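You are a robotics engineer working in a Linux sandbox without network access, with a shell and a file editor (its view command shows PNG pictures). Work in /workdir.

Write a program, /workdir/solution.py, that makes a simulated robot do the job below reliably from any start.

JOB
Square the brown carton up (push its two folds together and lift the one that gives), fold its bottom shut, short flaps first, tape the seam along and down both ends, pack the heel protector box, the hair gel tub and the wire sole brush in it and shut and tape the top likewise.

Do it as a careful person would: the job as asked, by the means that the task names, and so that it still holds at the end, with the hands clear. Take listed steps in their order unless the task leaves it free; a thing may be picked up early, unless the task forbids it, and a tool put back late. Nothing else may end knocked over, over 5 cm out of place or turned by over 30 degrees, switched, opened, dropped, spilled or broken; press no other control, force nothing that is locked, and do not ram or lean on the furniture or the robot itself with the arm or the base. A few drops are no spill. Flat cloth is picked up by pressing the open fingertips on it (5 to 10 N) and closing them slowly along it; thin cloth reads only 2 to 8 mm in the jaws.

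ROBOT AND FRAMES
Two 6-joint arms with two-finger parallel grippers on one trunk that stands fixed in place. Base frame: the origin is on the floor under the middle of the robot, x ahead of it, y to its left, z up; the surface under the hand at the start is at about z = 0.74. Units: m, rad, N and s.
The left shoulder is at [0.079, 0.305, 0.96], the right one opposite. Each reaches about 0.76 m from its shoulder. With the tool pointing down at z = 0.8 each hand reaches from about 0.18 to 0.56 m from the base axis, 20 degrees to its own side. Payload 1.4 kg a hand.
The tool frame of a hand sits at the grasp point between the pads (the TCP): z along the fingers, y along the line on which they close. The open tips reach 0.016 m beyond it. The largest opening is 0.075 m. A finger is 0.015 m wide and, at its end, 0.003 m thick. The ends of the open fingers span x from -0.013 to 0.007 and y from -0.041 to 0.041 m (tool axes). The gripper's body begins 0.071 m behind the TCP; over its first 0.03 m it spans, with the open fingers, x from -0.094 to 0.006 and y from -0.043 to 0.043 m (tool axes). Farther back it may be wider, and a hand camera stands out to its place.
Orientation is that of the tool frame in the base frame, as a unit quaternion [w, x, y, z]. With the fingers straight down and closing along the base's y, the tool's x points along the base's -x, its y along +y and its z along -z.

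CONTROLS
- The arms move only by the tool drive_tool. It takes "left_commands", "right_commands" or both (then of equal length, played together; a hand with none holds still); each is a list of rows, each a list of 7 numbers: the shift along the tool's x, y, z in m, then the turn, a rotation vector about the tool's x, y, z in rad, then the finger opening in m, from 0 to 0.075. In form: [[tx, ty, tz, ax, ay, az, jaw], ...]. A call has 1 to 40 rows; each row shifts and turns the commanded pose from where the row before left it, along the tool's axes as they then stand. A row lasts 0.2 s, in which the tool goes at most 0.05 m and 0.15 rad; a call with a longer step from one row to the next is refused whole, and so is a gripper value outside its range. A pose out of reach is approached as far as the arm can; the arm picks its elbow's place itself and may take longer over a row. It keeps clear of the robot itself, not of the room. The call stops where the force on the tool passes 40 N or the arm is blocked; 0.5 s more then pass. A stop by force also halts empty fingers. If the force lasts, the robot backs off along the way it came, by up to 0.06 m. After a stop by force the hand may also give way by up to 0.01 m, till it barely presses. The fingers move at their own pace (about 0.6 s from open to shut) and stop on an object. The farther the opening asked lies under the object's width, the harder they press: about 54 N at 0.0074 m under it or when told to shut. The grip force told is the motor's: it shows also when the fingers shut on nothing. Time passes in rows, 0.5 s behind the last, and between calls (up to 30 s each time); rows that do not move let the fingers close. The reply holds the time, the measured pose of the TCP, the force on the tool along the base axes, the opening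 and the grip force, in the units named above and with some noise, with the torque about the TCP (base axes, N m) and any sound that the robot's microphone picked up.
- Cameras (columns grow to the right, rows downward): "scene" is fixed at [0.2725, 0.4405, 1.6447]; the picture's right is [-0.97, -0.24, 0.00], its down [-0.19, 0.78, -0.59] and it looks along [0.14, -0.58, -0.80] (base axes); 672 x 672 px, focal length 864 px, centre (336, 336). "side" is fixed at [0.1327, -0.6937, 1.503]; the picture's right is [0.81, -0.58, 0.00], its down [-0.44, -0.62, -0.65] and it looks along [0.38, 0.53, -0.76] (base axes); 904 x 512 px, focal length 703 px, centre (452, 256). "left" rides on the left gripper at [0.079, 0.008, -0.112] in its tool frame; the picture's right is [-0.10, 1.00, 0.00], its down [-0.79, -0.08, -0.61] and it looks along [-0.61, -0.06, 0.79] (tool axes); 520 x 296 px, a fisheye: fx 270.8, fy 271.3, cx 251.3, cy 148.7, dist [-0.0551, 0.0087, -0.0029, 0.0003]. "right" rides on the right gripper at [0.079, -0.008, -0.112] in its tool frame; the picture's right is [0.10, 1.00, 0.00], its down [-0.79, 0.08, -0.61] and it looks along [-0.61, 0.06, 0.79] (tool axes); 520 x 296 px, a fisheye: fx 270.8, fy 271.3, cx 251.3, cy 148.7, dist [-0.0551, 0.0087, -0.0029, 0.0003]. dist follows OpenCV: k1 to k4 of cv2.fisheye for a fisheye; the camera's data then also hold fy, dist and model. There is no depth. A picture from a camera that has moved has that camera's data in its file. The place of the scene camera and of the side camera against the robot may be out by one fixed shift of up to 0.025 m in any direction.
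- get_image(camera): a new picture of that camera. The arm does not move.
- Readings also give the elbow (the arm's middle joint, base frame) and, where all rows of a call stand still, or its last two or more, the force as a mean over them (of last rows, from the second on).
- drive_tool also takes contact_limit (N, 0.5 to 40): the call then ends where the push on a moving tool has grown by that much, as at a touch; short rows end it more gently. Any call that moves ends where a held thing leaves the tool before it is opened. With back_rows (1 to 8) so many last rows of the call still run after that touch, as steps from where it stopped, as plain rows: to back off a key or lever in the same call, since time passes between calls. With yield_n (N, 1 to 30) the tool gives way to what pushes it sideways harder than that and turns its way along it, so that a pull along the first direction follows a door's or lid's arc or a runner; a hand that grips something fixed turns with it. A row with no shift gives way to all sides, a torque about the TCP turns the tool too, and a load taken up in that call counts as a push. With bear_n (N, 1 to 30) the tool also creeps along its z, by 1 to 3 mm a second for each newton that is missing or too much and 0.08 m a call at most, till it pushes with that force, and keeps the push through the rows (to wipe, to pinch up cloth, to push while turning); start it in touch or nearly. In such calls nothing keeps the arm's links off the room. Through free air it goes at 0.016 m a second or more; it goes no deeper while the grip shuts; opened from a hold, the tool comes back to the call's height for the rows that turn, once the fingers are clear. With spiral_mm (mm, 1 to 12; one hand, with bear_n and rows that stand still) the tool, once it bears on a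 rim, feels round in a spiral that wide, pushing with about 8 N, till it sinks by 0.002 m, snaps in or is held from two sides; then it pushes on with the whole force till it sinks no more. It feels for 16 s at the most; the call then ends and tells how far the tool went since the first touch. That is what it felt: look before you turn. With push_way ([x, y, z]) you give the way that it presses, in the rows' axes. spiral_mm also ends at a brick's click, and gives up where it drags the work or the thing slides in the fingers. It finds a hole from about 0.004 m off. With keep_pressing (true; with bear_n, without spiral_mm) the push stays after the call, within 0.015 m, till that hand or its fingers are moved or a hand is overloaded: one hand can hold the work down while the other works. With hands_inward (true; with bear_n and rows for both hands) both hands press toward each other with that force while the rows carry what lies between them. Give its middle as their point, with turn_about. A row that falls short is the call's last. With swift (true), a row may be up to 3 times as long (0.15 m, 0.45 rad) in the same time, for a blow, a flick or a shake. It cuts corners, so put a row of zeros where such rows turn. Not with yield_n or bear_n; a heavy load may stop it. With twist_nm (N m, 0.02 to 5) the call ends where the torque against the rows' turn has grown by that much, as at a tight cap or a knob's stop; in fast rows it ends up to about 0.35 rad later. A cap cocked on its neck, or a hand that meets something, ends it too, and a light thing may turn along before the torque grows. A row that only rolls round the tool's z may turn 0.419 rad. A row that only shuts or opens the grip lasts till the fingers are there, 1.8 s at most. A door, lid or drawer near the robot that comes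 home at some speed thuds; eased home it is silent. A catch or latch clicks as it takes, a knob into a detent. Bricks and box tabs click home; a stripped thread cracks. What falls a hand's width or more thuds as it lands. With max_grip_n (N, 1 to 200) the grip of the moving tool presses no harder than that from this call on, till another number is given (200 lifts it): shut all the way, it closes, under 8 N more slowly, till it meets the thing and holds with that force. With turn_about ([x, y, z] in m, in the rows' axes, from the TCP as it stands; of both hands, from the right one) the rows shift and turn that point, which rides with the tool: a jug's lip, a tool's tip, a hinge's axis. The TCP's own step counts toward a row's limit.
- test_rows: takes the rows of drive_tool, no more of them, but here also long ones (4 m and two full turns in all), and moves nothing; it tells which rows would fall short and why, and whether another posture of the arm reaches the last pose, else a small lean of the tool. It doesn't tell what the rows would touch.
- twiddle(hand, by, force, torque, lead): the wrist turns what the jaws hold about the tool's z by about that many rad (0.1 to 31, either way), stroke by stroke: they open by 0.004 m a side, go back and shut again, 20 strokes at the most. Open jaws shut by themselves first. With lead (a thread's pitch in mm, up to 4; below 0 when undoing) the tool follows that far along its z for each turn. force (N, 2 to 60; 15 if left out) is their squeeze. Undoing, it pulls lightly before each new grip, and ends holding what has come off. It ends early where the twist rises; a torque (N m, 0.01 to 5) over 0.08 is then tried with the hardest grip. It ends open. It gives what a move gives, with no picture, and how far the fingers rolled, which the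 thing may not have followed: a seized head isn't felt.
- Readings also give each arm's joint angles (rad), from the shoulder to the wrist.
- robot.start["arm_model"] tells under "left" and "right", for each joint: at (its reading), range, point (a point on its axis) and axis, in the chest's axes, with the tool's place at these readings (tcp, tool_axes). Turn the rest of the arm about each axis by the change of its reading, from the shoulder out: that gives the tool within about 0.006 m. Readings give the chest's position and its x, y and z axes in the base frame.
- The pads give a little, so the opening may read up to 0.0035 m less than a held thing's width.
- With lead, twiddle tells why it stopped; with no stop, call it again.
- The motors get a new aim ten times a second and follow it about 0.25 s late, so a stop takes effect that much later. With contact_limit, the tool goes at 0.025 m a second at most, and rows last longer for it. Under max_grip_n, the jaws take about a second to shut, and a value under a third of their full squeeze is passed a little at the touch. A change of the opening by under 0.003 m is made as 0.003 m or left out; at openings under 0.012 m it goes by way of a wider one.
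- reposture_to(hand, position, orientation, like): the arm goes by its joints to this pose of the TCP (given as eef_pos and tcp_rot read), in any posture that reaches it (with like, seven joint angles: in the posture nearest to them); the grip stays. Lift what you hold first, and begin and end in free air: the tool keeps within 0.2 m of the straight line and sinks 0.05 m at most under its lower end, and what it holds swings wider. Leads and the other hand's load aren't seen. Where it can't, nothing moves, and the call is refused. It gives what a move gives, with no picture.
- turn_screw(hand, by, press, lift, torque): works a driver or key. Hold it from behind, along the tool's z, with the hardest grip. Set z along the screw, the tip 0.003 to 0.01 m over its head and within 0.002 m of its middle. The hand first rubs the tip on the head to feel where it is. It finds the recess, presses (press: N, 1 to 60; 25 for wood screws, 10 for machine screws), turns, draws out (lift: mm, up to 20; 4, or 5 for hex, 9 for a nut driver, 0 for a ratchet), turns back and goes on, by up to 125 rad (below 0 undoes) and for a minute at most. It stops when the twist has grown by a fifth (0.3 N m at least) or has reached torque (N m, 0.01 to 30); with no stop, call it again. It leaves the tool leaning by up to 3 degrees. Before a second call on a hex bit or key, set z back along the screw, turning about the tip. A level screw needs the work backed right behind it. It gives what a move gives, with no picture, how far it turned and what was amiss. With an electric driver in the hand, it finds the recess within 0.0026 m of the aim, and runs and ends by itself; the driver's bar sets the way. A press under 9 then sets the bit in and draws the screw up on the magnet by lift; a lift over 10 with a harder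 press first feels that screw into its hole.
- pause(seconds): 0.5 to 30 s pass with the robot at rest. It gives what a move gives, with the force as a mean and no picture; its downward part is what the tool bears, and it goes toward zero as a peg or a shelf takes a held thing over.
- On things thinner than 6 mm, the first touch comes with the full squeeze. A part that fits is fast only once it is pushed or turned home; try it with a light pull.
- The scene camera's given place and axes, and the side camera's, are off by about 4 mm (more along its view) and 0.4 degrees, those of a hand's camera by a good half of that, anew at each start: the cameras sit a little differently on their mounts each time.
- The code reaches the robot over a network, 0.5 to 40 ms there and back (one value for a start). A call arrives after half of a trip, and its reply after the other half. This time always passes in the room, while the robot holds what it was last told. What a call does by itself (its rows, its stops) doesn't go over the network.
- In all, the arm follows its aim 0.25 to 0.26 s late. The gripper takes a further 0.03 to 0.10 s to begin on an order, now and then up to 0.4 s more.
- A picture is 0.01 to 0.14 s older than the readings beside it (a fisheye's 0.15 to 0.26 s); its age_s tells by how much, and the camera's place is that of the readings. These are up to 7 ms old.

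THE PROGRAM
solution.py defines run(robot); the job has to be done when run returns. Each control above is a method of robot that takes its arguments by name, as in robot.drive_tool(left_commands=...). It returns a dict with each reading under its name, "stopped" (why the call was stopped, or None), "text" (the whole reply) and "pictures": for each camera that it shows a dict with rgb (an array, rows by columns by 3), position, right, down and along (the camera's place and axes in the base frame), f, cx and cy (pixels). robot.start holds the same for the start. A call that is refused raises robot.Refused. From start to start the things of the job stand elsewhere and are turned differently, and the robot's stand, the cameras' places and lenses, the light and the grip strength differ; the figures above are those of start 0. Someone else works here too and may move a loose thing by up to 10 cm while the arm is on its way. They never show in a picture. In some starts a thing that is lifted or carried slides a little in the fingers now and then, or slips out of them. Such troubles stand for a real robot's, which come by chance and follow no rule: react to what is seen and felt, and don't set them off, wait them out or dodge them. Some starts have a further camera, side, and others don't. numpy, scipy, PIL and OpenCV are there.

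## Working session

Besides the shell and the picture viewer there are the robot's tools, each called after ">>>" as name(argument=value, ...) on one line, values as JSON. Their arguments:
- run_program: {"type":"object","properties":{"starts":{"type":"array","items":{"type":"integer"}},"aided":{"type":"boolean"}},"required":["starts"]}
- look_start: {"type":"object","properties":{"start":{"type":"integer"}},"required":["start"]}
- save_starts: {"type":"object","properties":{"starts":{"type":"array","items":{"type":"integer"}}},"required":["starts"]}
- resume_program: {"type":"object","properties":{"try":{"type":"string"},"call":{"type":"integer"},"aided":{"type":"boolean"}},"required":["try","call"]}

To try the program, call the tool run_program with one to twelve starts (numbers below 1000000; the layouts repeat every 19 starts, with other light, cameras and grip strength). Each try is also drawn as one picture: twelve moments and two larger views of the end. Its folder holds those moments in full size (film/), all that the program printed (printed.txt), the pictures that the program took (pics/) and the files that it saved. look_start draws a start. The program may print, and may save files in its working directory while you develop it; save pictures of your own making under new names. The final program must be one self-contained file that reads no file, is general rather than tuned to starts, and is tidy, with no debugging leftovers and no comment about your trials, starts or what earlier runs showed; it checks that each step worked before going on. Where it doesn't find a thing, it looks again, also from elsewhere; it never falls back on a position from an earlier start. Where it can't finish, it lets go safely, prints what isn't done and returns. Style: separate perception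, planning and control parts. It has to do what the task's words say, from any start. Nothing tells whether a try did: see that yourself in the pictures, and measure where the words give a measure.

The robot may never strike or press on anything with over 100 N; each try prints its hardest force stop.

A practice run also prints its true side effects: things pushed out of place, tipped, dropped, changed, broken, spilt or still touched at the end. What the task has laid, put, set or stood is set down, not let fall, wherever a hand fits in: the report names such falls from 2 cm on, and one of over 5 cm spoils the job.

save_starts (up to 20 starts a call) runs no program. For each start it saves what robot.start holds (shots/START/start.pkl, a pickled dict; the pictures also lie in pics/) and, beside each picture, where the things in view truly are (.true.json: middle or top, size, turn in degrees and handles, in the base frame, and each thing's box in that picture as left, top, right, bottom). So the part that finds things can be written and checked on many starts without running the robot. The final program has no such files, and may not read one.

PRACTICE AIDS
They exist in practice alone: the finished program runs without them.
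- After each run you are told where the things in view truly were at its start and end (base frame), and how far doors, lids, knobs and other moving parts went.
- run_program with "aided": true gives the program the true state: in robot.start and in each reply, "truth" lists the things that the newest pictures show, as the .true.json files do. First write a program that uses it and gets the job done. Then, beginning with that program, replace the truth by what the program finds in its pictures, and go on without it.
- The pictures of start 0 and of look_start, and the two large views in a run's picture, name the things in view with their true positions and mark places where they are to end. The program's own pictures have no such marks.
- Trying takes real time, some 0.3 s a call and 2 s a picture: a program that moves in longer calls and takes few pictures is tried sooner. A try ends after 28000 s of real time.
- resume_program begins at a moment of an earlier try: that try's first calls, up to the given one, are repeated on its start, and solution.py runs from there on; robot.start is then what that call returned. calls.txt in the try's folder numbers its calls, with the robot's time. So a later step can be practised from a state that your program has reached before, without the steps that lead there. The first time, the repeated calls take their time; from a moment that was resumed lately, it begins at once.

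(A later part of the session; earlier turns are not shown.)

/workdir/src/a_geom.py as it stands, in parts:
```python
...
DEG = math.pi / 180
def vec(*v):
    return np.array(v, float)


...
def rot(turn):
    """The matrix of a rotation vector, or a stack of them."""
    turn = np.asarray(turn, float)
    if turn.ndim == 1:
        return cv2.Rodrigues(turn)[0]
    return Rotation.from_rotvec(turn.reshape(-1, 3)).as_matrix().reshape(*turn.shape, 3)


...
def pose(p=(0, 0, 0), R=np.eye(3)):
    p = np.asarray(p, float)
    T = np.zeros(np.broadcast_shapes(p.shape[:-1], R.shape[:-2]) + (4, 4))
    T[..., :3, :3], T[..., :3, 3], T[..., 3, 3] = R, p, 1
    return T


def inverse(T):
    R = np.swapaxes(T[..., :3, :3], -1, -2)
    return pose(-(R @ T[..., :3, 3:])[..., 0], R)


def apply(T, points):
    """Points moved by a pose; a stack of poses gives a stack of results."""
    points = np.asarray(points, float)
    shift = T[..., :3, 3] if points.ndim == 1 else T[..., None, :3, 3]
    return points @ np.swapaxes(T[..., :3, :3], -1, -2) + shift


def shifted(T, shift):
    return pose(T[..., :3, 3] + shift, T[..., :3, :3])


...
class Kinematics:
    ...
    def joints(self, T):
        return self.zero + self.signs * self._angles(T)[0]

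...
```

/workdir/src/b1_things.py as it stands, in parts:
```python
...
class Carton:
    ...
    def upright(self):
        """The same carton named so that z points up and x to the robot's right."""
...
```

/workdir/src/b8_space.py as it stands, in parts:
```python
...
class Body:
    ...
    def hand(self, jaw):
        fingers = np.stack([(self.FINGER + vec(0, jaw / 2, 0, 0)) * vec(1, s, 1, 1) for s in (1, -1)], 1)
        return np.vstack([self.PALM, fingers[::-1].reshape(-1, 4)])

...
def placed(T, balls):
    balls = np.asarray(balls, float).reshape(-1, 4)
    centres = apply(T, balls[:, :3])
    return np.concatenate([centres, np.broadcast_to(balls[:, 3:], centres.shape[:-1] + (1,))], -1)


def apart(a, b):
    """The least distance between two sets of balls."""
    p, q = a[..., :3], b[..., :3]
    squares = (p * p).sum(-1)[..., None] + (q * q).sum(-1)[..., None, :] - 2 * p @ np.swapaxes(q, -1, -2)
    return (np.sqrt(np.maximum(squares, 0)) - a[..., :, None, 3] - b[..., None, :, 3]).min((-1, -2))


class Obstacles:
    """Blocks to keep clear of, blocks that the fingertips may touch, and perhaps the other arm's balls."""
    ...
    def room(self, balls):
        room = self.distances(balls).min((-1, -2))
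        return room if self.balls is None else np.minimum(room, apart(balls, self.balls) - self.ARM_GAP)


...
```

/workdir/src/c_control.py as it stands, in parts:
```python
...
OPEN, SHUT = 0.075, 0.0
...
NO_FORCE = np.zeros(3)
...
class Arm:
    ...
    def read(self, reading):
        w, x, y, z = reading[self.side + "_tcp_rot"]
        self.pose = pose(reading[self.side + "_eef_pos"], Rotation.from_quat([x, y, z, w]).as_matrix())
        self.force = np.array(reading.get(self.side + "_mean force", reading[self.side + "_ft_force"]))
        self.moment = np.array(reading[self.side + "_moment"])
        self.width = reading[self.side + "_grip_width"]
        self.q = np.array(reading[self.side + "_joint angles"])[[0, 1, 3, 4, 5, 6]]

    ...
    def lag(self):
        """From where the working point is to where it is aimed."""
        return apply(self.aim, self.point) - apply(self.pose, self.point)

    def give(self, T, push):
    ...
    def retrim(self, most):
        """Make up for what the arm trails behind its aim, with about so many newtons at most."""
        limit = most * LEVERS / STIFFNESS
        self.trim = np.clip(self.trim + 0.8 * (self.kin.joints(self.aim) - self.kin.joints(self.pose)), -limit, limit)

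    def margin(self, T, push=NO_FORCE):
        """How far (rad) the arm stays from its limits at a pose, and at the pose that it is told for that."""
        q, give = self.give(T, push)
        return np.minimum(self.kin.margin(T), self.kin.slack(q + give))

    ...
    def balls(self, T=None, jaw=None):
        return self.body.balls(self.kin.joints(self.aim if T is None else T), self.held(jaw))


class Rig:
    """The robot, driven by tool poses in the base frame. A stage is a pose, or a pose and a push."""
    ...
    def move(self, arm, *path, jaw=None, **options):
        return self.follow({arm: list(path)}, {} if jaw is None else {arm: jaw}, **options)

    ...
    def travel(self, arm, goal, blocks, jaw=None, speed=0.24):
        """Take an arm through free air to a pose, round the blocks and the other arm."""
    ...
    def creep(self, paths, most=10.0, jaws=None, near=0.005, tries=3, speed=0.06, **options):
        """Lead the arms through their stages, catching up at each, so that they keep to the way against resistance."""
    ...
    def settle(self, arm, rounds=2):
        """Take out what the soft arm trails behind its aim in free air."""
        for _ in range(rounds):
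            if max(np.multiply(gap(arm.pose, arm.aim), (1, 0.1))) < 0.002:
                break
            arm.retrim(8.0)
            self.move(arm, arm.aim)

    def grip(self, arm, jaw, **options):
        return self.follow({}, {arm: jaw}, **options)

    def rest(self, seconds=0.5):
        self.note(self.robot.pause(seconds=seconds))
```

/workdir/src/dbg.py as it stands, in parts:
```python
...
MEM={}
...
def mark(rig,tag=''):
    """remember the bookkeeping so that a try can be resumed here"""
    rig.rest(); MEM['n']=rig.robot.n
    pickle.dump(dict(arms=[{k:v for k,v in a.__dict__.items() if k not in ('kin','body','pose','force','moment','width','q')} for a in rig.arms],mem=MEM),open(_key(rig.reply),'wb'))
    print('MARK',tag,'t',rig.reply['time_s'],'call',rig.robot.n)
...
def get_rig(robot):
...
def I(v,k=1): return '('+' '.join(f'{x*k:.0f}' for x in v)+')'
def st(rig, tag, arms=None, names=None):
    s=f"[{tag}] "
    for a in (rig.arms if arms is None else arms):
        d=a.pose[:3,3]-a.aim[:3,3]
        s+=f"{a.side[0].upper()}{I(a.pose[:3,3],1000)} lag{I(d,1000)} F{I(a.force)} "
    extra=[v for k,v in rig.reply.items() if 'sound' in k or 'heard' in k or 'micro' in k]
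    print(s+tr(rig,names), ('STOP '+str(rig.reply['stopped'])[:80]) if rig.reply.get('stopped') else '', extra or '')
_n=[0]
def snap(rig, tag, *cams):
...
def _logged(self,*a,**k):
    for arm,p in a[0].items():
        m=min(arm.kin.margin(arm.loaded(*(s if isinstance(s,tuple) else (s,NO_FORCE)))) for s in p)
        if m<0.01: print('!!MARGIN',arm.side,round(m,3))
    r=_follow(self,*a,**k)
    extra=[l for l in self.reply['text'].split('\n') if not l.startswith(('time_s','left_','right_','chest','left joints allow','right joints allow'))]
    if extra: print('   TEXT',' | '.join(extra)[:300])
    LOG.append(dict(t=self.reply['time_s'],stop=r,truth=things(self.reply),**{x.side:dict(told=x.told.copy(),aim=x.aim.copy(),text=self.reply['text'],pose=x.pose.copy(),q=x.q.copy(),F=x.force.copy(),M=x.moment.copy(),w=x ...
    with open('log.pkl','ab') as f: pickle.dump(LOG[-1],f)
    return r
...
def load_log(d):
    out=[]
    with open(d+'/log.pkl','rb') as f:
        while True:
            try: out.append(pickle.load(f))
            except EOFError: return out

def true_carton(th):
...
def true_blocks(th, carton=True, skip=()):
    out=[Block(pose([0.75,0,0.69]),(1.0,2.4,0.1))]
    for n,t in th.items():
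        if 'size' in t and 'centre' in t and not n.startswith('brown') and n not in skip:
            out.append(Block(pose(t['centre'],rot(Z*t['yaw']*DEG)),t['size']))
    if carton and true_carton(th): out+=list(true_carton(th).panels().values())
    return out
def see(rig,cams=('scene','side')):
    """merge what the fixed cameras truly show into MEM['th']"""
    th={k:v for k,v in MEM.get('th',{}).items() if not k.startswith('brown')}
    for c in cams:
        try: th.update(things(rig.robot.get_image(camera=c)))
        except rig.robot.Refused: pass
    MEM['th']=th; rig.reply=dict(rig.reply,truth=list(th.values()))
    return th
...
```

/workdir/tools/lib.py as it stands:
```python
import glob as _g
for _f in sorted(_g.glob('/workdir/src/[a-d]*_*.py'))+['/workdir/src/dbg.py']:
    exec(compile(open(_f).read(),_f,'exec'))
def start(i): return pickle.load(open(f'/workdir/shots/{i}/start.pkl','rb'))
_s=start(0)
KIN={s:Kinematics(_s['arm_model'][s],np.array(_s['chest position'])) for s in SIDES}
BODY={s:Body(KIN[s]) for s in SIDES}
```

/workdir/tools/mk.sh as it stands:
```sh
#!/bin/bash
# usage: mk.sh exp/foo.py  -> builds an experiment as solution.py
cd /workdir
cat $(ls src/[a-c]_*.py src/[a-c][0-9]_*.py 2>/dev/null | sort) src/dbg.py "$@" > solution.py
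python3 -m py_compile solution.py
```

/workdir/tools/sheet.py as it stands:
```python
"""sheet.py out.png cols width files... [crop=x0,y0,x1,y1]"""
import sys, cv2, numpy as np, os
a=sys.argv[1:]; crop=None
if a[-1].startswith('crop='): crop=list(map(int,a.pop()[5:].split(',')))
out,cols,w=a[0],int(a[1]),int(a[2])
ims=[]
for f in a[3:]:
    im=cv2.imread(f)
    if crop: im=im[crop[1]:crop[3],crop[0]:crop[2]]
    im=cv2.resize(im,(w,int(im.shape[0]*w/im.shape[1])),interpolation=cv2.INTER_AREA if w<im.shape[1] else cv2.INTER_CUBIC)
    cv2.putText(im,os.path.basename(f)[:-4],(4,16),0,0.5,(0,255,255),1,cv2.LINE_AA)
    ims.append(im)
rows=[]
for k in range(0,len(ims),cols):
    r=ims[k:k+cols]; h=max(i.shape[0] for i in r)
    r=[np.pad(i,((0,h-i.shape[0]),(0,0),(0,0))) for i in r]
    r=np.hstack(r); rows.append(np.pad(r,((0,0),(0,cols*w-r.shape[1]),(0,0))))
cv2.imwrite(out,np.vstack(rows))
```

>>> resume_program(try="034_start15", call=193, aided=true)

```text
start 15: the program ran to its end; ended at 343 s after 48 calls; force stops 0; side effects: carton back bottom is still touched; carton front bottom is still touched; picture: runs/035_start15/film.png
truly, at the start (base frame, m): brown carton middle [0.442, -0.12, 0.742], turned -86.0 degrees; heel protector box middle [0.568, 0.175, 0.764], turned 72.0 degrees; brown carton inside top [0.4, -0.123, 0.808], turned -86.0 degrees; hair gel tub middle [0.475, 0.141, 0.766], turned 69.0 degrees; wire sole brush middle [0.416, 0.207, 0.761], turned 66.0 degrees; brown carton left bottom flap middle [0.362, -0.09, 0.748], turned to 0.0 degrees (shut 90.0, open 0.0); brown carton front bottom flap middle [0.361, -0.125, 0.742], turned to 0.0 degrees (shut 90.0, open 0.0); brown carton left wall middle [0.44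, -0.085, 0.748], turned to 2.0 degrees (shut 90.0, open 0.0); goods board middle [0.492, 0.177, 0.744], turned 69.0 degrees; brown carton back bottom flap middle [0.369, -0.255, 0.75], turned to 0.0 degrees (shut 90.0, open 0.0); brown carton right bottom flap middle [0.375, -0.29, 0.744], turned to -0.0 degrees (shut 90.0, open 0.0); brown carton back wall middle [0.45, -0.25, 0.75], turned to 178.0 degrees (shut 90.0, open 0.0); brown carton left top flap middle [0.517, -0.08, 0.748], turned to 0.0 degrees (shut 90.0, open 0.0); brown carton front top flap middle [0.523, -0.115, 0.742], turned to 0.0 degrees (shut 90.0, open 0.0); brown carton right wall middle [0.452, -0.285, 0.744], turned to 2.0 degrees (shut 90.0, open 0.0); brown carton back top flap middle [0.531, -0.245, 0.75], turned to 0.0 degrees (shut 90.0, open 0.0)
truly, at the end (base frame, m): brown carton middle [0.362, -0.146, 0.854], turned -64.0 degrees; heel protector box middle [0.568, 0.175, 0.764], turned 72.0 degrees; brown carton inside top [0.422, -0.117, 0.896], turned -64.0 degrees; hair gel tub middle [0.479, 0.206, 0.774], turned 96.0 degrees; wire sole brush middle [0.416, 0.207, 0.761], turned 66.0 degrees; brown carton left bottom flap middle [0.393, -0.057, 0.898], turned to 90.0 degrees (shut 90.0, open 0.0); brown carton front bottom flap middle [0.392, -0.132, 0.903], turned to 88.0 degrees (shut 90.0, open 0.0); brown carton left wall middle [0.379, -0.027, 0.854], turned to 88.6 degrees (shut 90.0, open 0.0); brown carton back bottom flap middle [0.454, -0.105, 0.902], turned to 90.4 degrees (shut 90.0, open 0.0); brown carton back wall middle [0.484, -0.091, 0.854], turned to 91.4 degrees (shut 90.0, open 0.0); brown carton right bottom flap middle [0.454, -0.18, 0.898], turned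 to 90.0 degrees (shut 90.0, open 0.0); brown carton left top flap middle [0.379, -0.027, 0.776], turned to -0.3 degrees (shut 90.0, open 0.0); brown carton back top flap middle [0.483, -0.091, 0.773], turned to 1.0 degrees (shut 90.0, open 0.0); brown carton front top flap middle [0.363, -0.146, 0.773], turned to 0.7 degrees (shut 90.0, open 0.0); brown carton right wall middle [0.468, -0.21, 0.854], turned to 88.6 degrees (shut 90.0, open 0.0); brown carton right top flap middle [0.468, -0.21, 0.777], turned to 0.0 degrees (shut 90.0, open 0.0)
truly, parts that move: brown carton left bottom flap turns from 90 (shut) to 0 (open) degrees: 0 at the start, 0 to 90 on the way, 90 at the end; brown carton front bottom flap turns from 90 (shut) to 0 (open) degrees: 0 at the start, 0 to 90 on the way, 88 at the end; brown carton left wall turns from 90 (shut) to 0 (open) degrees: 2 at the start, 2 to 90 on the way, 88.6 at the end; brown carton back bottom flap turns from 90 (shut) to 0 (open) degrees: 0 at the start, 0 to 90.4 on the way, 90.4 at the end; brown carton right bottom flap turns from 90 (shut) to 0 (open) degrees: -0 at the start, -0 to 90 on the way, 90 at the end; brown carton back wall turns from 90 (shut) to 0 (open) degrees: 178 at the start, 90 to 178 on the way, 91.4 at the end; brown carton left top flap turns from 90 (shut) to 0 (open) degrees: 0 at the start, -0.3 to 0 on the way, -0.3 at the end; brown carton front top flap turns from 90 (shut) to 0 (open) degrees: 0 at the start, -2.4 to 1.3 on the way, 0.7 at the end
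resume at [235.6      0.3846  -0.0096   0.957    0.3811  -0.3406   0.9913] nearest 0.0003605551275464083
both (0.36, 0.0072, 0.0078) (42 -17 -89) both (0.6, 0.017, 0.017) (93 -17 -31) [b1] L(358 -87 944) lag(-3 -1 2) F(-2 -2 2) R(479 -136 962) lag(2 1 -1) F(8 5 2) box(426 -118 854) yaw-64 up(-0 -0 -100)|W 89 89|b 88 86 52 36|t -0 0 0 0  
[b2] L(366 -87 940) lag(1 -2 2) F(-0 -2 2) R(471 -141 961) lag(1 -0 3) F(3 1 2) box(425 -118 854) yaw-65 up(0 0 -100)|W 89 89|b 88 87 61 44|t -0 0 0 0  
[b3] L(369 -83 935) lag(1 -0 2) F(-1 -1 3) R(464 -143 952) lag(2 1 1) F(0 -0 2) box(425 -118 854) yaw-65 up(-0 -0 -100)|W 89 89|b 88 88 69 55|t -0 0 0 0  
[b4] L(373 -83 931) lag(1 -2 4) F(-1 -1 4) R(457 -148 946) lag(0 -0 3) F(2 0 3) box(425 -118 854) yaw-65 up(-0 -0 -100)|W 89 89|b 89 88 74 64|t -0 0 0 0  
[b5] L(376 -80 922) lag(2 1 1) F(-1 -1 6) R(453 -149 936) lag(0 -0 3) F(2 0 4) box(425 -118 854) yaw-65 up(-0 -0 -100)|W 89 89|b 89 89 85 75|t -0 0 1 0  
[b6] L(377 -79 919) lag(2 0 4) F(-0 -0 5) R(451 -150 924) lag(-0 -0 2) F(4 2 5) box(425 -119 854) yaw-65 up(-0 -0 -100)|W 89 89|b 90 90 88 86|t -0 0 1 -0  
MARK  t 254.1 call 136
[held] L(377 -78 918) lag(2 1 3) F(-0 0 4) R(450 -151 922) lag(-1 -1 -0) F(1 1 4) box(424 -119 854) yaw-65 up(0 0 -100)|W 89 89|b 90 90 90 88|t -0 0 1 -0  
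[letgo] box(425 -118 854) yaw-65 up(-0 -0 -100)|W 89 89|b 87 87 53 52|t -0 0 0 1  
MARK  t 325.3 call 144
clamp (0.89, 0.0301, 0.0302)
[clamp] L(399 -62 954) lag(0 0 4) F(-0 -1 1) box(425 -118 854) yaw-65 up(-0 -0 -100)|W 89 89|b 87 87 53 52|t -0 0 0 1  
[clamp] L(403 -64 946) lag(5 -2 6) F(4 -4 5) box(424 -119 854) yaw-64 up(0 0 -100)|W 89 89|b 88 88 56 57|t -0 0 0 1  
[clamp] L(401 -65 939) lag(2 -3 6) F(-2 0 6) box(424 -119 854) yaw-64 up(0 0 -100)|W 89 89|b 88 88 67 71|t -0 0 0 1  
[clamp] L(400 -64 928) lag(2 -2 2) F(-4 2 6) box(424 -119 854) yaw-64 up(-0 -0 -100)|W 89 89|b 89 89 81 85|t -0 0 1 1  
[clamp] L(400 -64 924) lag(1 -2 3) F(-0 1 8) box(423 -118 854) yaw-64 up(-0 -0 -100)|W 89 89|b 90 90 88 90|t -0 0 1 1  
[clamp] L(400 -63 923) lag(2 -1 5) F(-1 -1 13) box(423 -118 854) yaw-64 up(-0 -0 -100)|W 89 89|b 90 90 88 90|t -0 0 1 1  
MARK  t 343.0 call 163
```

```bash
cd /workdir
grep pause runs/035_start15/calls.txt | tail -1
cat > exp/gun.py <<'E'
ROLLER=vec(0.1415,-0.0505,0); RR=0.012
GUN_BALLS=np.array([(x,-0.0177,0,0.015) for x in (-0.145,-0.12,-0.095,-0.07)]+[(0.034+0.032*math.cos(a),0.008+0.032*math.sin(a),0,0.031) for a in np.arange(8)*math.pi/4]+[(0.1,-0.035,0,0.028),(0.135,-0.045,0,0.026),(-0.02,-0.01,-0.01,0.022)])
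def gun_frame(th):
    g=th['red tape gun']
    return pose(g['centre'],rot(Z*g['yaw']*DEG))
def gun_at(p,t,tilt):
    G=rot(np.cross(Z,t)*tilt)@np.column_stack([-Z,-t,np.cross(Z,t)])
    return pose(p-G@ROLLER,G)
def fetch_gun(rig):
    L,R=rig.arms; th=see(rig); G=gun_frame(th); B=true_blocks(th)
    nat=pose([-0.062,-0.0177,0.0],hand()); rev=pose([-0.045,-0.0177,-0.002],hand(math.pi)); up=lambda T,h: shifted(T,Z*h)
    rig.travel(R,up(G@nat,0.09),B,jaw=OPEN); rig.settle(R); rig.move(R,G@nat); rig.settle(R); rig.grip(R,SHUT)
    G2=pose([0.47,-0.54,0.769],rot(Z*62*DEG)); R.weight=3.6; R.weight_at=apply(inverse(nat),[0.015,0,0])
    rig.move(R,up(G@nat,0.03),up(G2@nat,0.03),G2@nat); R.weight=0; rig.move(R,G2@nat); rig.grip(R,OPEN); rig.move(R,up(R.aim,0.09))
    th=see(rig); G2=gun_frame(th); B=true_blocks(th)
    rig.travel(R,up(G2@rev,0.09),B); rig.settle(R); rig.move(R,G2@rev); rig.settle(R); rig.grip(R,SHUT)
    hold=MEM['hold']=inverse(R.pose)@gun_frame(see(rig)); R.aim=R.pose.copy()
    R.weight=3.6; R.weight_at=apply(hold,[0.015,0,0]); R.point=apply(hold,ROLLER); R.cargo=placed(hold,GUN_BALLS)
    rig.move(R,up(R.aim,0.06)); print('hold',I(hold[:3,3],1000),R.width)
def roller(rig,c):
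    R=rig.right; return I(apply(inverse(c.frame),apply(R.pose,R.point))-vec(0.1036,0,0.0518),1000)
E
cat > exp/h1.py <<'E'
def run(robot):
    rig=get_rig(robot); L,R=rig.arms
    fetch_gun(rig); hold=MEM['hold']
    th=see(rig); c=true_carton(th).upright(); B=true_blocks(th,skip=['red tape gun']); u=c.frame[:3,0]; seen=set(th)
    at=lambda x,z,tilt: gun_at(apply(c.frame,[x,0,z]),-u,tilt*DEG)@inverse(hold)
    E=0.1036+RR; H=0.0518+RR
    rig.travel(R,at(E+0.03,0.0,0),B); rig.settle(R); st(rig,'pre',[R],['red tape gun']); mark(rig)
    snap(rig,'pre','scene')
    rig.creep({R:[at(E+0.01,0,0),at(E-0.008,0,0)]},most=8); st(rig,'wall',[R]); print(roller(rig,c))
    for z in (0.015,0.03,0.045):
        rig.creep({R:[at(E-0.008,z,0)]},most=8,tries=1); st(rig,'up',[R]); print(roller(rig,c))
    snap(rig,'up','scene')
    for x,z,a in ((E-0.012,H-0.006,5),(0.095,H-0.006,10),(0.08,H-0.006,15),(0.06,H-0.006,15)):
        rig.creep({R:[at(x,z,a)]},most=8,tries=2); st(rig,'top',[R]); print(roller(rig,c))
    snap(rig,'top','scene','side','left'); print({k:v for k,v in see(rig).items() if k not in seen and 'carton' not in k or 'tape' in k}); mark(rig)
E
cat > tmp/t.py <<'E'
exec(open('/workdir/tools/lib.py').read()); exec(open('/workdir/exp/close.py').read()); exec(open('/workdir/exp/gun.py').read())
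class Rb: start=start(15)
rig=Rig(Rb); L,R=rig.arms
e=load_log('runs/035_start15')[-1]; th=e['truth']; L.aim=e['left']['aim']; L.jaw=L.width=0.03
c=true_carton(th).upright(); B=true_blocks(th); u=c.frame[:3,0]
hold=inverse(pose([-0.045,-0.0177,-0.002],hand(math.pi))); R.cargo=placed(hold,GUN_BALLS); R.jaw=R.width=0.022
at=lambda x,z,tilt: gun_at(apply(c.frame,[x,0,z]),-u,tilt*DEG)@inverse(hold)
print(np.linalg.det(at(0,0,0)))
E=0.1036+RR; H=0.0518+RR
for k in ((E+0.03,0,0),(E,0,0),(E,H,5),(0.06,H,15),(0,H,15),(-0.1,H,40),(-E,0.01,55)):
    T=at(*k); print(k,round(float(R.margin(T)),2),I([apart(R.balls(T),L.balls()),Obstacles(B).room(R.balls(T)[[*range(11),*range(26,66)]])],1000),I(R.kin.joints(T)/DEG))
E
python3 tmp/t.py; tools/mk.sh exp/close.py exp/gun.py exp/h1.py
```

```text
239 343.0 s pause
1.0Traceback (most recent call last):
  File "/workdir/tmp/t.py", line 11, in <module>
    T=at(*k); print(k,round(float(R.margin(T)),2),I([apart(R.balls(T),L.balls()),Obstacles(B).room(R.balls(T)[[*range(11),*range(26,66)]])],1000),I(R.kin.joints(T)/DEG))
                                                                                                   ~~~~~~~~~~^^^^^^^^^^^^^^^^^^^^^^^^^^^^
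IndexError: index 55 is out of bounds for axis 0 with size 55
```

```bash
cd /workdir; sed -i 's/range(26,66)/range(26,55)/' tmp/t.py; python3 tmp/t.py
```

```text
1.0
(0.1456, 0, 0) 0.63 (179 90) (-10 -1 139 -47 54 -0)
(0.1156, 0, 0) 0.57 (151 70) (-5 -5 142 -47 59 -0)
(0.1156, 0.0638, 5) 0.73 (139 119) (-1 -15 133 -29 63 -5)
(0.06, 0.0638, 15) 0.64 (65 114) (19 -21 138 -27 84 -15)
(0, 0.0638, 15) 0.64 (5 114) (34 -21 138 -27 98 -15)
(-0.1, 0.0638, 40) 0.78 (-55 114) (69 2 127 -39 133 -40)
(-0.1156, 0.01, 55) 0.51 (-38 88) (76 24 125 -59 140 -55)
```

>>> resume_program(try="035_start15", call=239, aided=true)

```text
start 15: the program ran to its end; ended at 395 s after 50 calls; force stops 0; side effects: carton back bottom is still touched; carton front bottom is still touched; tape gun is still touched; picture: runs/036_start15/film.png
truly, at the start (base frame, m): brown carton middle [0.442, -0.12, 0.742], turned -86.0 degrees; heel protector box middle [0.568, 0.175, 0.764], turned 72.0 degrees; brown carton inside top [0.4, -0.123, 0.808], turned -86.0 degrees; hair gel tub middle [0.475, 0.141, 0.766], turned 69.0 degrees; wire sole brush middle [0.416, 0.207, 0.761], turned 66.0 degrees; brown carton left bottom flap middle [0.362, -0.09, 0.748], turned to 0.0 degrees (shut 90.0, open 0.0); brown carton front bottom flap middle [0.361, -0.125, 0.742], turned to 0.0 degrees (shut 90.0, open 0.0); brown carton left wall middle [0.44, -0.085, 0.748], turned to 2.0 degrees (shut 90.0, open 0.0); goods board middle [0.492, 0.177, 0.744], turned 69.0 degrees; brown carton back bottom flap middle [0.369, -0.255, 0.75], turned to 0.0 degrees (shut 90.0, open 0.0); brown carton right bottom flap middle [0.375, -0.29, 0.744], turned to -0.0 degrees (shut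 90.0, open 0.0); brown carton back wall middle [0.45, -0.25, 0.75], turned to 178.0 degrees (shut 90.0, open 0.0); brown carton left top flap middle [0.517, -0.08, 0.748], turned to 0.0 degrees (shut 90.0, open 0.0); brown carton front top flap middle [0.523, -0.115, 0.742], turned to 0.0 degrees (shut 90.0, open 0.0); brown carton right wall middle [0.452, -0.285, 0.744], turned to 2.0 degrees (shut 90.0, open 0.0); brown carton back top flap middle [0.531, -0.245, 0.75], turned to 0.0 degrees (shut 90.0, open 0.0)
truly, at the end (base frame, m): brown carton middle [0.363, -0.146, 0.854], turned -64.0 degrees; heel protector box middle [0.568, 0.175, 0.764], turned 72.0 degrees; brown carton inside top [0.423, -0.117, 0.896], turned -64.0 degrees; hair gel tub middle [0.479, 0.206, 0.774], turned 96.0 degrees; wire sole brush middle [0.416, 0.207, 0.761], turned 66.0 degrees; brown carton left bottom flap middle [0.393, -0.057, 0.898], turned to 90.0 degrees (shut 90.0, open 0.0); red tape gun middle [0.452, -0.185, 1.067], turned -57.0 degrees; brown carton front bottom flap middle [0.393, -0.132, 0.903], turned to 88.6 degrees (shut 90.0, open 0.0); brown carton left wall middle [0.379, -0.027, 0.854], turned to 88.5 degrees (shut 90.0, open 0.0); brown carton back bottom flap middle [0.455, -0.105, 0.902], turned to 90.4 degrees (shut 90.0, open 0.0); brown carton back wall middle [0.484, -0.091, 0.854], turned to 91.5 degrees (shut 90.0, open 0.0); brown carton right bottom flap middle [0.454, -0.18, 0.898], turned to 90.0 degrees (shut 90.0, open 0.0); brown carton left top flap middle [0.379, -0.027, 0.776], turned to -0.2 degrees (shut 90.0, open 0.0); brown carton back top flap middle [0.484, -0.091, 0.773], turned to 1.2 degrees (shut 90.0, open 0.0); brown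 carton front top flap middle [0.363, -0.146, 0.773], turned to 0.4 degrees (shut 90.0, open 0.0); brown carton right wall middle [0.468, -0.21, 0.854], turned to 88.5 degrees (shut 90.0, open 0.0)
truly, parts that move: brown carton left bottom flap turns from 90 (shut) to 0 (open) degrees: 0 at the start, 0 to 90 on the way, 90 at the end; brown carton front bottom flap turns from 90 (shut) to 0 (open) degrees: 0 at the start, 0 to 90 on the way, 88.6 at the end; brown carton left wall turns from 90 (shut) to 0 (open) degrees: 2 at the start, 2 to 89.1 on the way, 88.5 at the end; brown carton back bottom flap turns from 90 (shut) to 0 (open) degrees: 0 at the start, 0 to 90.4 on the way, 90.4 at the end; brown carton right bottom flap turns from 90 (shut) to 0 (open) degrees: -0 at the start, -0 to 90 on the way, 90 at the end; brown carton back wall turns from 90 (shut) to 0 (open) degrees: 178 at the start, 90.9 to 178 on the way, 91.5 at the end; brown carton left top flap turns from 90 (shut) to 0 (open) degrees: 0 at the start, -0.3 to 0 on the way, -0.2 at the end; brown carton front top flap turns from 90 (shut) to 0 (open) degrees: 0 at the start, 0 to 1.3 on the way, 0.4 at the end
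resume at [343.       0.4003  -0.0633   0.9226   0.4198  -0.3408   1.0253] nearest 0.00042426406871191446
hold (46 -17 -5) 0.0218
[pre] R(507 -276 1040) lag(0 1 -0) F(7 -2 -7) box(423 -118 854) yaw-64 up(-0 0 -100)|W 88 88|b 90 90 88 90|t -0 ? 0 1|gun [0.506 -0.295 0.996] y52.0 t91  
MARK  t 379.8 call 190
[wall] R(492 -247 1043) lag(2 -4 2) F(3 -2 -5) box(423 -118 854) yaw-64 up(-0 0 -100)|W 88 88|b 90 90 88 90|t -0 ? 0 1  
(11 2 -50)
[up] R(491 -246 1054) lag(1 -3 -1) F(-0 -2 -8) box(423 -118 854) yaw-64 up(-0 0 -100)|W 88 88|b 90 90 88 90|t -0 ? 0 1  
(10 0 -39)
[up] R(491 -246 1071) lag(1 -3 0) F(-3 -3 -7) box(423 -118 854) yaw-64 up(-0 0 -100)|W 88 88|b 90 90 88 90|t -0 ? 0 1  
(10 0 -22)
[up] R(491 -246 1086) lag(1 -3 0) F(2 -1 -10) box(423 -118 854) yaw-64 up(-0 0 -100)|W 88 88|b 90 90 88 90|t -0 ? 0 1  
(10 -0 -7)
[top] R(478 -219 1105) lag(-3 6 4) F(-1 2 -1) box(423 -118 854) yaw-64 up(-0 0 -100)|W 88 88|b 90 90 88 90|t -0 ? 0 1  
(-12 0 10)
[top] R(472 -206 1105) lag(2 -3 3) F(4 -2 -1) box(423 -118 854) yaw-64 up(-0 0 -100)|W 88 88|b 90 90 88 90|t -0 ? 0 1  
(-3 1 9)
[top] R(456 -172 1106) lag(-0 2 5) F(0 1 0) box(423 -118 854) yaw-64 up(-0 0 -100)|W 88 88|b 90 90 88 90|t -0 ? 0 1  
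(-25 3 11)
[top] R(447 -156 1105) lag(-1 0 4) F(-1 -0 -2) box(423 -118 854) yaw-64 up(-0 0 -100)|W 88 88|b 90 90 89 90|t -0 ? 0 1  
(-42 2 10)
{'red tape gun': {'name': 'red tape gun', 'centre': [0.452, -0.185, 1.067], 'size': [0.307, 0.125, 0.058], 'yaw': -57.0, 'tilt': 92, 'foot_top_z': [0.902, 1.233], 'handles': [[0.431, -0.148, 1.153]]}}
MARK  t 394.8 call 213
```

```bash
cd /workdir; python3 tools/sheet.py tmp/a.png 3 520 runs/036_start15/s00[1-3]*png runs/036_start15/s00[45]*png
```

```text
(no output)
```

View /workdir/tmp/a.png

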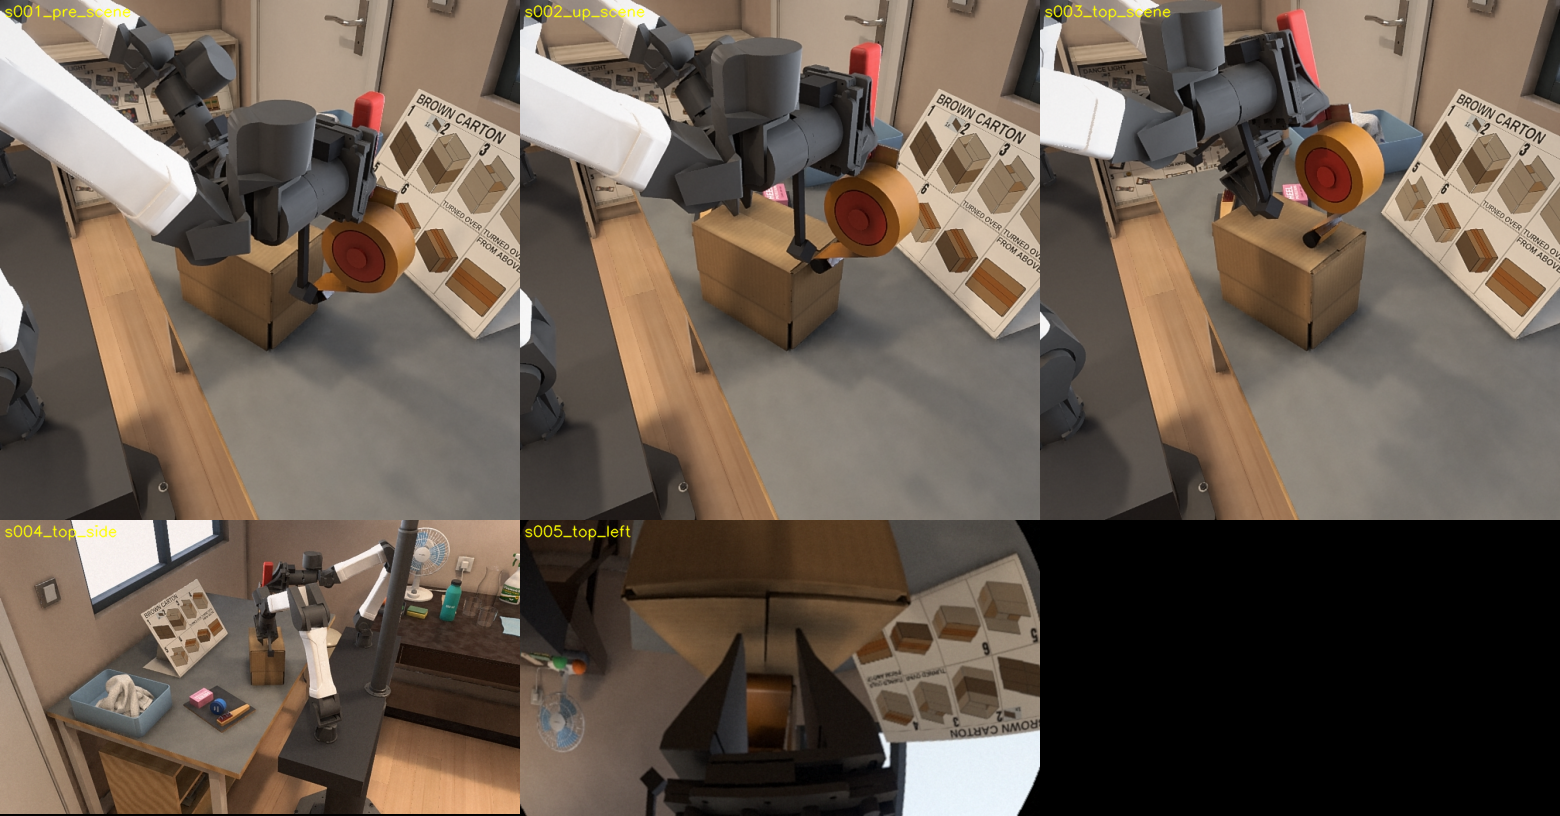

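```bash
cd /workdir; grep pause runs/036_start15/calls.txt | tail -2
cat > exp/h1.py <<'E'
def run(robot):
    rig=get_rig(robot); L,R=rig.arms
    hold=MEM['hold']
    th=see(rig); c=true_carton(th).upright(); B=true_blocks(th,skip=['red tape gun']); u=c.frame[:3,0]; seen=set(th)
    at=lambda x,z,tilt: gun_at(apply(c.frame,[x,0,z]),-u,tilt*DEG)@inverse(hold)
    E=0.1036+RR; H=0.0518+RR
    rig.move(R,at(E,0,0),(at(E-0.003,0,0),-u*6),speed=0.04); rig.rest(1); st(rig,'wall',[R]); print(roller(rig,c))
    for z in (0.02,0.04):
        rig.move(R,(at(E-0.003,z,0),-u*6),speed=0.03); st(rig,'up',[R]); print(roller(rig,c))
    snap(rig,'up','scene')
    for a in (30,60,90):
        n=u*math.cos(a*DEG)+Z*math.sin(a*DEG)
        rig.move(R,(at(0.1036+0.009*math.cos(a*DEG),0.0518+0.009*math.sin(a*DEG),a/9),-n*6),speed=0.03); st(rig,'edge',[R]); print(roller(rig,c))
    for x in (0.08,0.05):
        rig.move(R,(at(x,H-0.003,12),-Z*11),speed=0.03); st(rig,'top',[R]); print(roller(rig,c))
    snap(rig,'top','scene'); print({k:v for k,v in see(rig).items() if k not in seen and 'carton' not in k or 'tape' in k}); mark(rig)
E
tools/mk.sh exp/close.py exp/gun.py exp/h1.py
```

```text
266 379.8 s pause
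289 394.8 s pause
```

>>> resume_program(try="036_start15", call=266, aided=true)

```text
start 15: the program ran to its end; ended at 395 s after 16 calls; force stops 0; side effects: carton back bottom is still touched; carton front bottom is still touched; tape gun is still touched; picture: runs/037_start15/film.png
truly, at the start (base frame, m): brown carton middle [0.442, -0.12, 0.742], turned -86.0 degrees; heel protector box middle [0.568, 0.175, 0.764], turned 72.0 degrees; brown carton inside top [0.4, -0.123, 0.808], turned -86.0 degrees; hair gel tub middle [0.475, 0.141, 0.766], turned 69.0 degrees; wire sole brush middle [0.416, 0.207, 0.761], turned 66.0 degrees; brown carton left bottom flap middle [0.362, -0.09, 0.748], turned to 0.0 degrees (shut 90.0, open 0.0); brown carton front bottom flap middle [0.361, -0.125, 0.742], turned to 0.0 degrees (shut 90.0, open 0.0); brown carton left wall middle [0.44, -0.085, 0.748], turned to 2.0 degrees (shut 90.0, open 0.0); goods board middle [0.492, 0.177, 0.744], turned 69.0 degrees; brown carton back bottom flap middle [0.369, -0.255, 0.75], turned to 0.0 degrees (shut 90.0, open 0.0); brown carton right bottom flap middle [0.375, -0.29, 0.744], turned to -0.0 degrees (shut 90.0, open 0.0); brown carton back wall middle [0.45, -0.25, 0.75], turned to 178.0 degrees (shut 90.0, open 0.0); brown carton left top flap middle [0.517, -0.08, 0.748], turned to 0.0 degrees (shut 90.0, open 0.0); brown carton front top flap middle [0.523, -0.115, 0.742], turned to 0.0 degrees (shut 90.0, open 0.0); brown carton right wall middle [0.452, -0.285, 0.744], turned to 2.0 degrees (shut 90.0, open 0.0); brown carton back top flap middle [0.531, -0.245, 0.75], turned to 0.0 degrees (shut 90.0, open 0.0)
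truly, at the end (base frame, m): brown carton middle [0.358, -0.142, 0.854], turned -66.0 degrees; heel protector box middle [0.568, 0.175, 0.764], turned 72.0 degrees; brown carton inside top [0.419, -0.115, 0.896], turned -66.0 degrees; hair gel tub middle [0.479, 0.206, 0.774], turned 96.0 degrees; wire sole brush middle [0.416, 0.207, 0.761], turned 66.0 degrees; brown carton left bottom flap middle [0.391, -0.054, 0.898], turned to 90.0 degrees (shut 90.0, open 0.0); red tape gun middle [0.438, -0.24, 0.993], turned -108.0 degrees; brown carton front bottom flap middle [0.388, -0.129, 0.903], turned to 88.2 degrees (shut 90.0, open 0.0); brown carton back bottom flap middle [0.451, -0.105, 0.902], turned to 90.4 degrees (shut 90.0, open 0.0); brown carton left wall middle [0.379, -0.024, 0.854], turned to 88.5 degrees (shut 90.0, open 0.0); brown carton back wall middle [0.482, -0.092, 0.854], turned to 91.5 degrees (shut 90.0, open 0.0); brown carton right bottom flap middle [0.448, -0.18, 0.898], turned to 90.0 degrees (shut 90.0, open 0.0); brown carton left top flap middle [0.379, -0.024, 0.776], turned to -0.2 degrees (shut 90.0, open 0.0); brown carton right wall middle [0.461, -0.21, 0.854], turned to 88.5 degrees (shut 90.0, open 0.0); brown carton back top flap middle [0.481, -0.092, 0.773], turned to 1.7 degrees (shut 90.0, open 0.0); brown carton front top flap middle [0.358, -0.142, 0.773], turned to 0.2 degrees (shut 90.0, open 0.0)
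truly, parts that move: brown carton left bottom flap turns from 90 (shut) to 0 (open) degrees: 0 at the start, 0 to 90 on the way, 90 at the end; brown carton front bottom flap turns from 90 (shut) to 0 (open) degrees: 0 at the start, 0 to 88.3 on the way, 88.2 at the end; brown carton left wall turns from 90 (shut) to 0 (open) degrees: 2 at the start, 2 to 88.6 on the way, 88.5 at the end; brown carton back bottom flap turns from 90 (shut) to 0 (open) degrees: 0 at the start, 0 to 90.4 on the way, 90.4 at the end; brown carton right bottom flap turns from 90 (shut) to 0 (open) degrees: -0 at the start, -0 to 90 on the way, 90 at the end; brown carton back wall turns from 90 (shut) to 0 (open) degrees: 178 at the start, 91.4 to 178 on the way, 91.5 at the end; brown carton left top flap turns from 90 (shut) to 0 (open) degrees: 0 at the start, -0.3 to 0 on the way, -0.2 at the end; brown carton front top flap turns from 90 (shut) to 0 (open) degrees: 0 at the start, 0 to 0.7 on the way, 0.2 at the end
resume at [379.8      0.4005  -0.0632   0.9226   0.507   -0.2766   1.0407] nearest 0.00014142135623729392
   TEXT heard: rip
[wall] R(491 -246 1042) lag(-1 2 1) F(4 -6 -4) box(423 -118 854) yaw-64 up(-0 0 -100)|W 88 88|b 90 90 88 90|t -0 ? 0 1  
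(5 -0 -50)
   TEXT heard: rip
[up] R(490 -246 1054) lag(-2 2 -7) F(2 -5 -7) box(423 -118 854) yaw-64 up(-0 0 -100)|W 88 88|b 90 90 88 90|t -0 ? 0 1  ['rip']
(3 -5 -38)
   TEXT heard: rip
[up] R(490 -246 1072) lag(-2 2 -8) F(3 -6 -6) box(423 -118 854) yaw-64 up(-0 0 -100)|W 88 88|b 90 90 88 90|t -0 ? 0 1  ['rip']
(2 -5 -19)
[edge] R(484 -238 1075) lag(-3 -1 -24) F(4 -7 -9) box(423 -118 854) yaw-64 up(-0 0 -100)|W 88 88|b 90 90 88 90|t -0 ? 0 1  
(2 -16 -18)
[edge] R(478 -229 1065) lag(-3 -5 -38) F(1 -7 -7) box(423 -118 854) yaw-64 up(-0 0 -100)|W 88 88|b 90 90 88 90|t -0 ? 0 1  
(2 -27 -28)
[edge] R(471 -221 1058) lag(-3 -11 -47) F(-3 -4 -6) box(423 -118 854) yaw-64 up(-0 0 -100)|W 88 88|b 90 90 88 90|t -0 ? 0 1  
(6 -35 -35)
   TEXT heard: snap
[top] R(455 -213 1027) lag(-5 -30 -78) F(5 -5 -1) box(423 -118 854) yaw-64 up(-0 0 -100)|W 88 88|b 90 90 88 90|t -0 ? 0 1  ['snap']
(2 -67 -61)
[top] R(446 -202 1027) lag(-2 -46 -78) F(4 -8 -4) box(420 -117 854) yaw-66 up(-0 0 -100)|W 88 88|b 90 90 88 90|t -0 ? 0 2  
(-1 -75 -59)
{'red tape gun': {'name': 'red tape gun', 'centre': [0.438, -0.241, 0.993], 'size': [0.307, 0.125, 0.058], 'yaw': -108.0, 'tilt': 76, 'foot_top_z': [0.826, 1.161], 'handles': [[0.443, -0.189, 1.073]]}}
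MARK  t 395.0 call 206
```

```bash
cd /workdir; python3 tools/sheet.py tmp/a.png 2 640 runs/037_start15/s00[1-2]*png crop=150,100,550,500; python3 - <<'E'
exec(open('/workdir/tools/lib.py').read())
for e in load_log('runs/037_start15'):
    r=e['right']; print(I((r['q']-KIN['right'].joints(r['aim']))/DEG),I((KIN['right'].joints(r['told'])-KIN['right'].joints(r['aim']))/DEG),r['M'],r['w'])
E
```

```text
(-0 -0 0 -0 -1 1) (2 -2 -0 -1 -6 7) [-0.87 -0.52 -0.03] 0.0221
(0 0 1 0 -0 1) (2 -2 -0 -1 -6 7) [-0.88 -0.53 -0.04] 0.0223
(0 0 1 1 0 1) (2 -2 -0 -1 -6 7) [-0.89 -0.48 -0.03] 0.0224
(0 1 1 2 1 -0) (2 -1 0 1 -5 6) [-0.72 -0.56  0.1 ] 0.0224
(-0 1 1 5 1 -1) (1 -0 1 3 -3 3) [-0.45 -0.47  0.16] 0.0224
(-1 2 2 6 2 -2) (0 -0 1 2 -0 -1) [-0.13 -0.28  0.12] 0.0223
(-2 2 3 10 5 -4) (0 1 3 9 -0 -0) [-0.5  -0.29  0.21] 0.0221
(-2 2 3 10 8 -7) (0 1 3 9 -0 -0) [-0.73 -0.44  0.1 ] 0.0221
```

View /workdir/tmp/a.png

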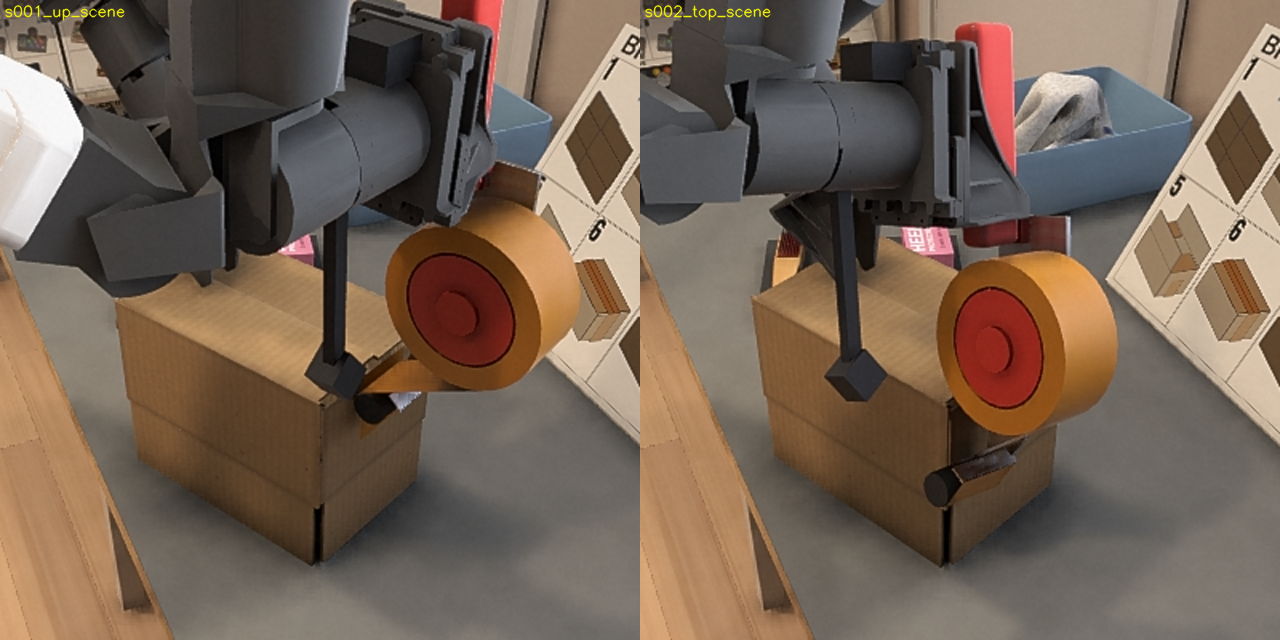

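```bash
cd /workdir
python3 - <<'E'
s=open('src/c_control.py').read()
s=s.replace('''        """From where the working point is to where it is aimed."""
        return apply(self.aim, self.point) - apply(self.pose, self.point)
''','''        """From where the working point is to where it is aimed, leaving out the way in which it pushes."""
        lag = apply(self.aim, self.point) - apply(self.pose, self.point)
        return lag - self.push * (self.push @ lag) / max(self.push @ self.push, 1e-9)
''')
s=s.replace('''        self.trim = np.clip(self.trim + 0.8 * (self.kin.joints(self.aim) - self.kin.joints(self.pose)), -limit, limit)''',
'''        wanted = shifted(self.aim, apply(self.pose, self.point) + self.lag - apply(self.aim, self.point))
        self.trim = np.clip(self.trim + 0.8 * (self.kin.joints(wanted) - self.kin.joints(self.pose)), -limit, limit)''')
open('src/c_control.py','w').write(s)
s=open('src/dbg.py').read()
s=s.replace("    extra=[v for k,v in rig.reply.items() if 'sound' in k or 'heard' in k or 'micro' in k]\n","    extra=''\n")
s=s.replace("    if extra: print('   TEXT',' | '.join(extra)[:300])","    if extra: print('  <'+' | '.join(extra)[:200].replace('heard: ','')+'>',end='')")
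open('src/dbg.py','w').write(s)
E
cat > exp/h1.py <<'E'
def run(robot):
    rig=get_rig(robot); L,R=rig.arms
    hold=MEM['hold']
    th=see(rig); c=true_carton(th).upright(); B=true_blocks(th,skip=['red tape gun']); u=c.frame[:3,0]; seen=set(th)
    at=lambda x,z,tilt: gun_at(apply(c.frame,[x,0,z]),-u,tilt*DEG)@inverse(hold)
    E=0.1036+RR; H=0.0518+RR
    def go(x,z,a,f,tries=2):
        rig.creep({R:[(at(x,z,a),f)]},most=10,tries=tries,speed=0.05); print(roller(rig,c),I(R.force@c.frame[:3,:3]),end=' ')
    rig.move(R,at(E,0,0),speed=0.04)
    for z in (0,0.015,0.03,0.045): go(E-0.005,z,0,-u*5)
    print(); go(E-0.005,H-0.005,0,-u*2); go(E-0.008,H+0.002,0,NO_FORCE); snap(rig,'edge','scene')
    go(0.098,H+0.002,5,NO_FORCE,3); go(0.095,H,8,-Z*3); print(); snap(rig,'over','scene')
    for x in (0.09,0.07,0.05,0.03): go(x,H,10,-Z*7)
    st(rig,'top',[R]); snap(rig,'top','scene'); print({k:v for k,v in see(rig).items() if k not in seen and 'carton' not in k and 'gun' not in k or 'tape' in k and 'gun' not in k}); mark(rig)
    L.trim*=0; rig.move(L,shifted(L.pose,Z*0.03-u*0.03),shifted(L.pose,Z*0.05-u*0.15),speed=0.08); st(rig,'Lgone',[R])
    for x in (0.0,-0.03): go(x,H,15,-Z*7)
    rig.move(R,at(-0.03,H+0.02,15),speed=0.04); rig.rest(2); st(rig,'lifted',[R]); snap(rig,'lifted','scene','left')
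E
tools/mk.sh exp/close.py exp/gun.py exp/h1.py
```

```text
(no output)
```

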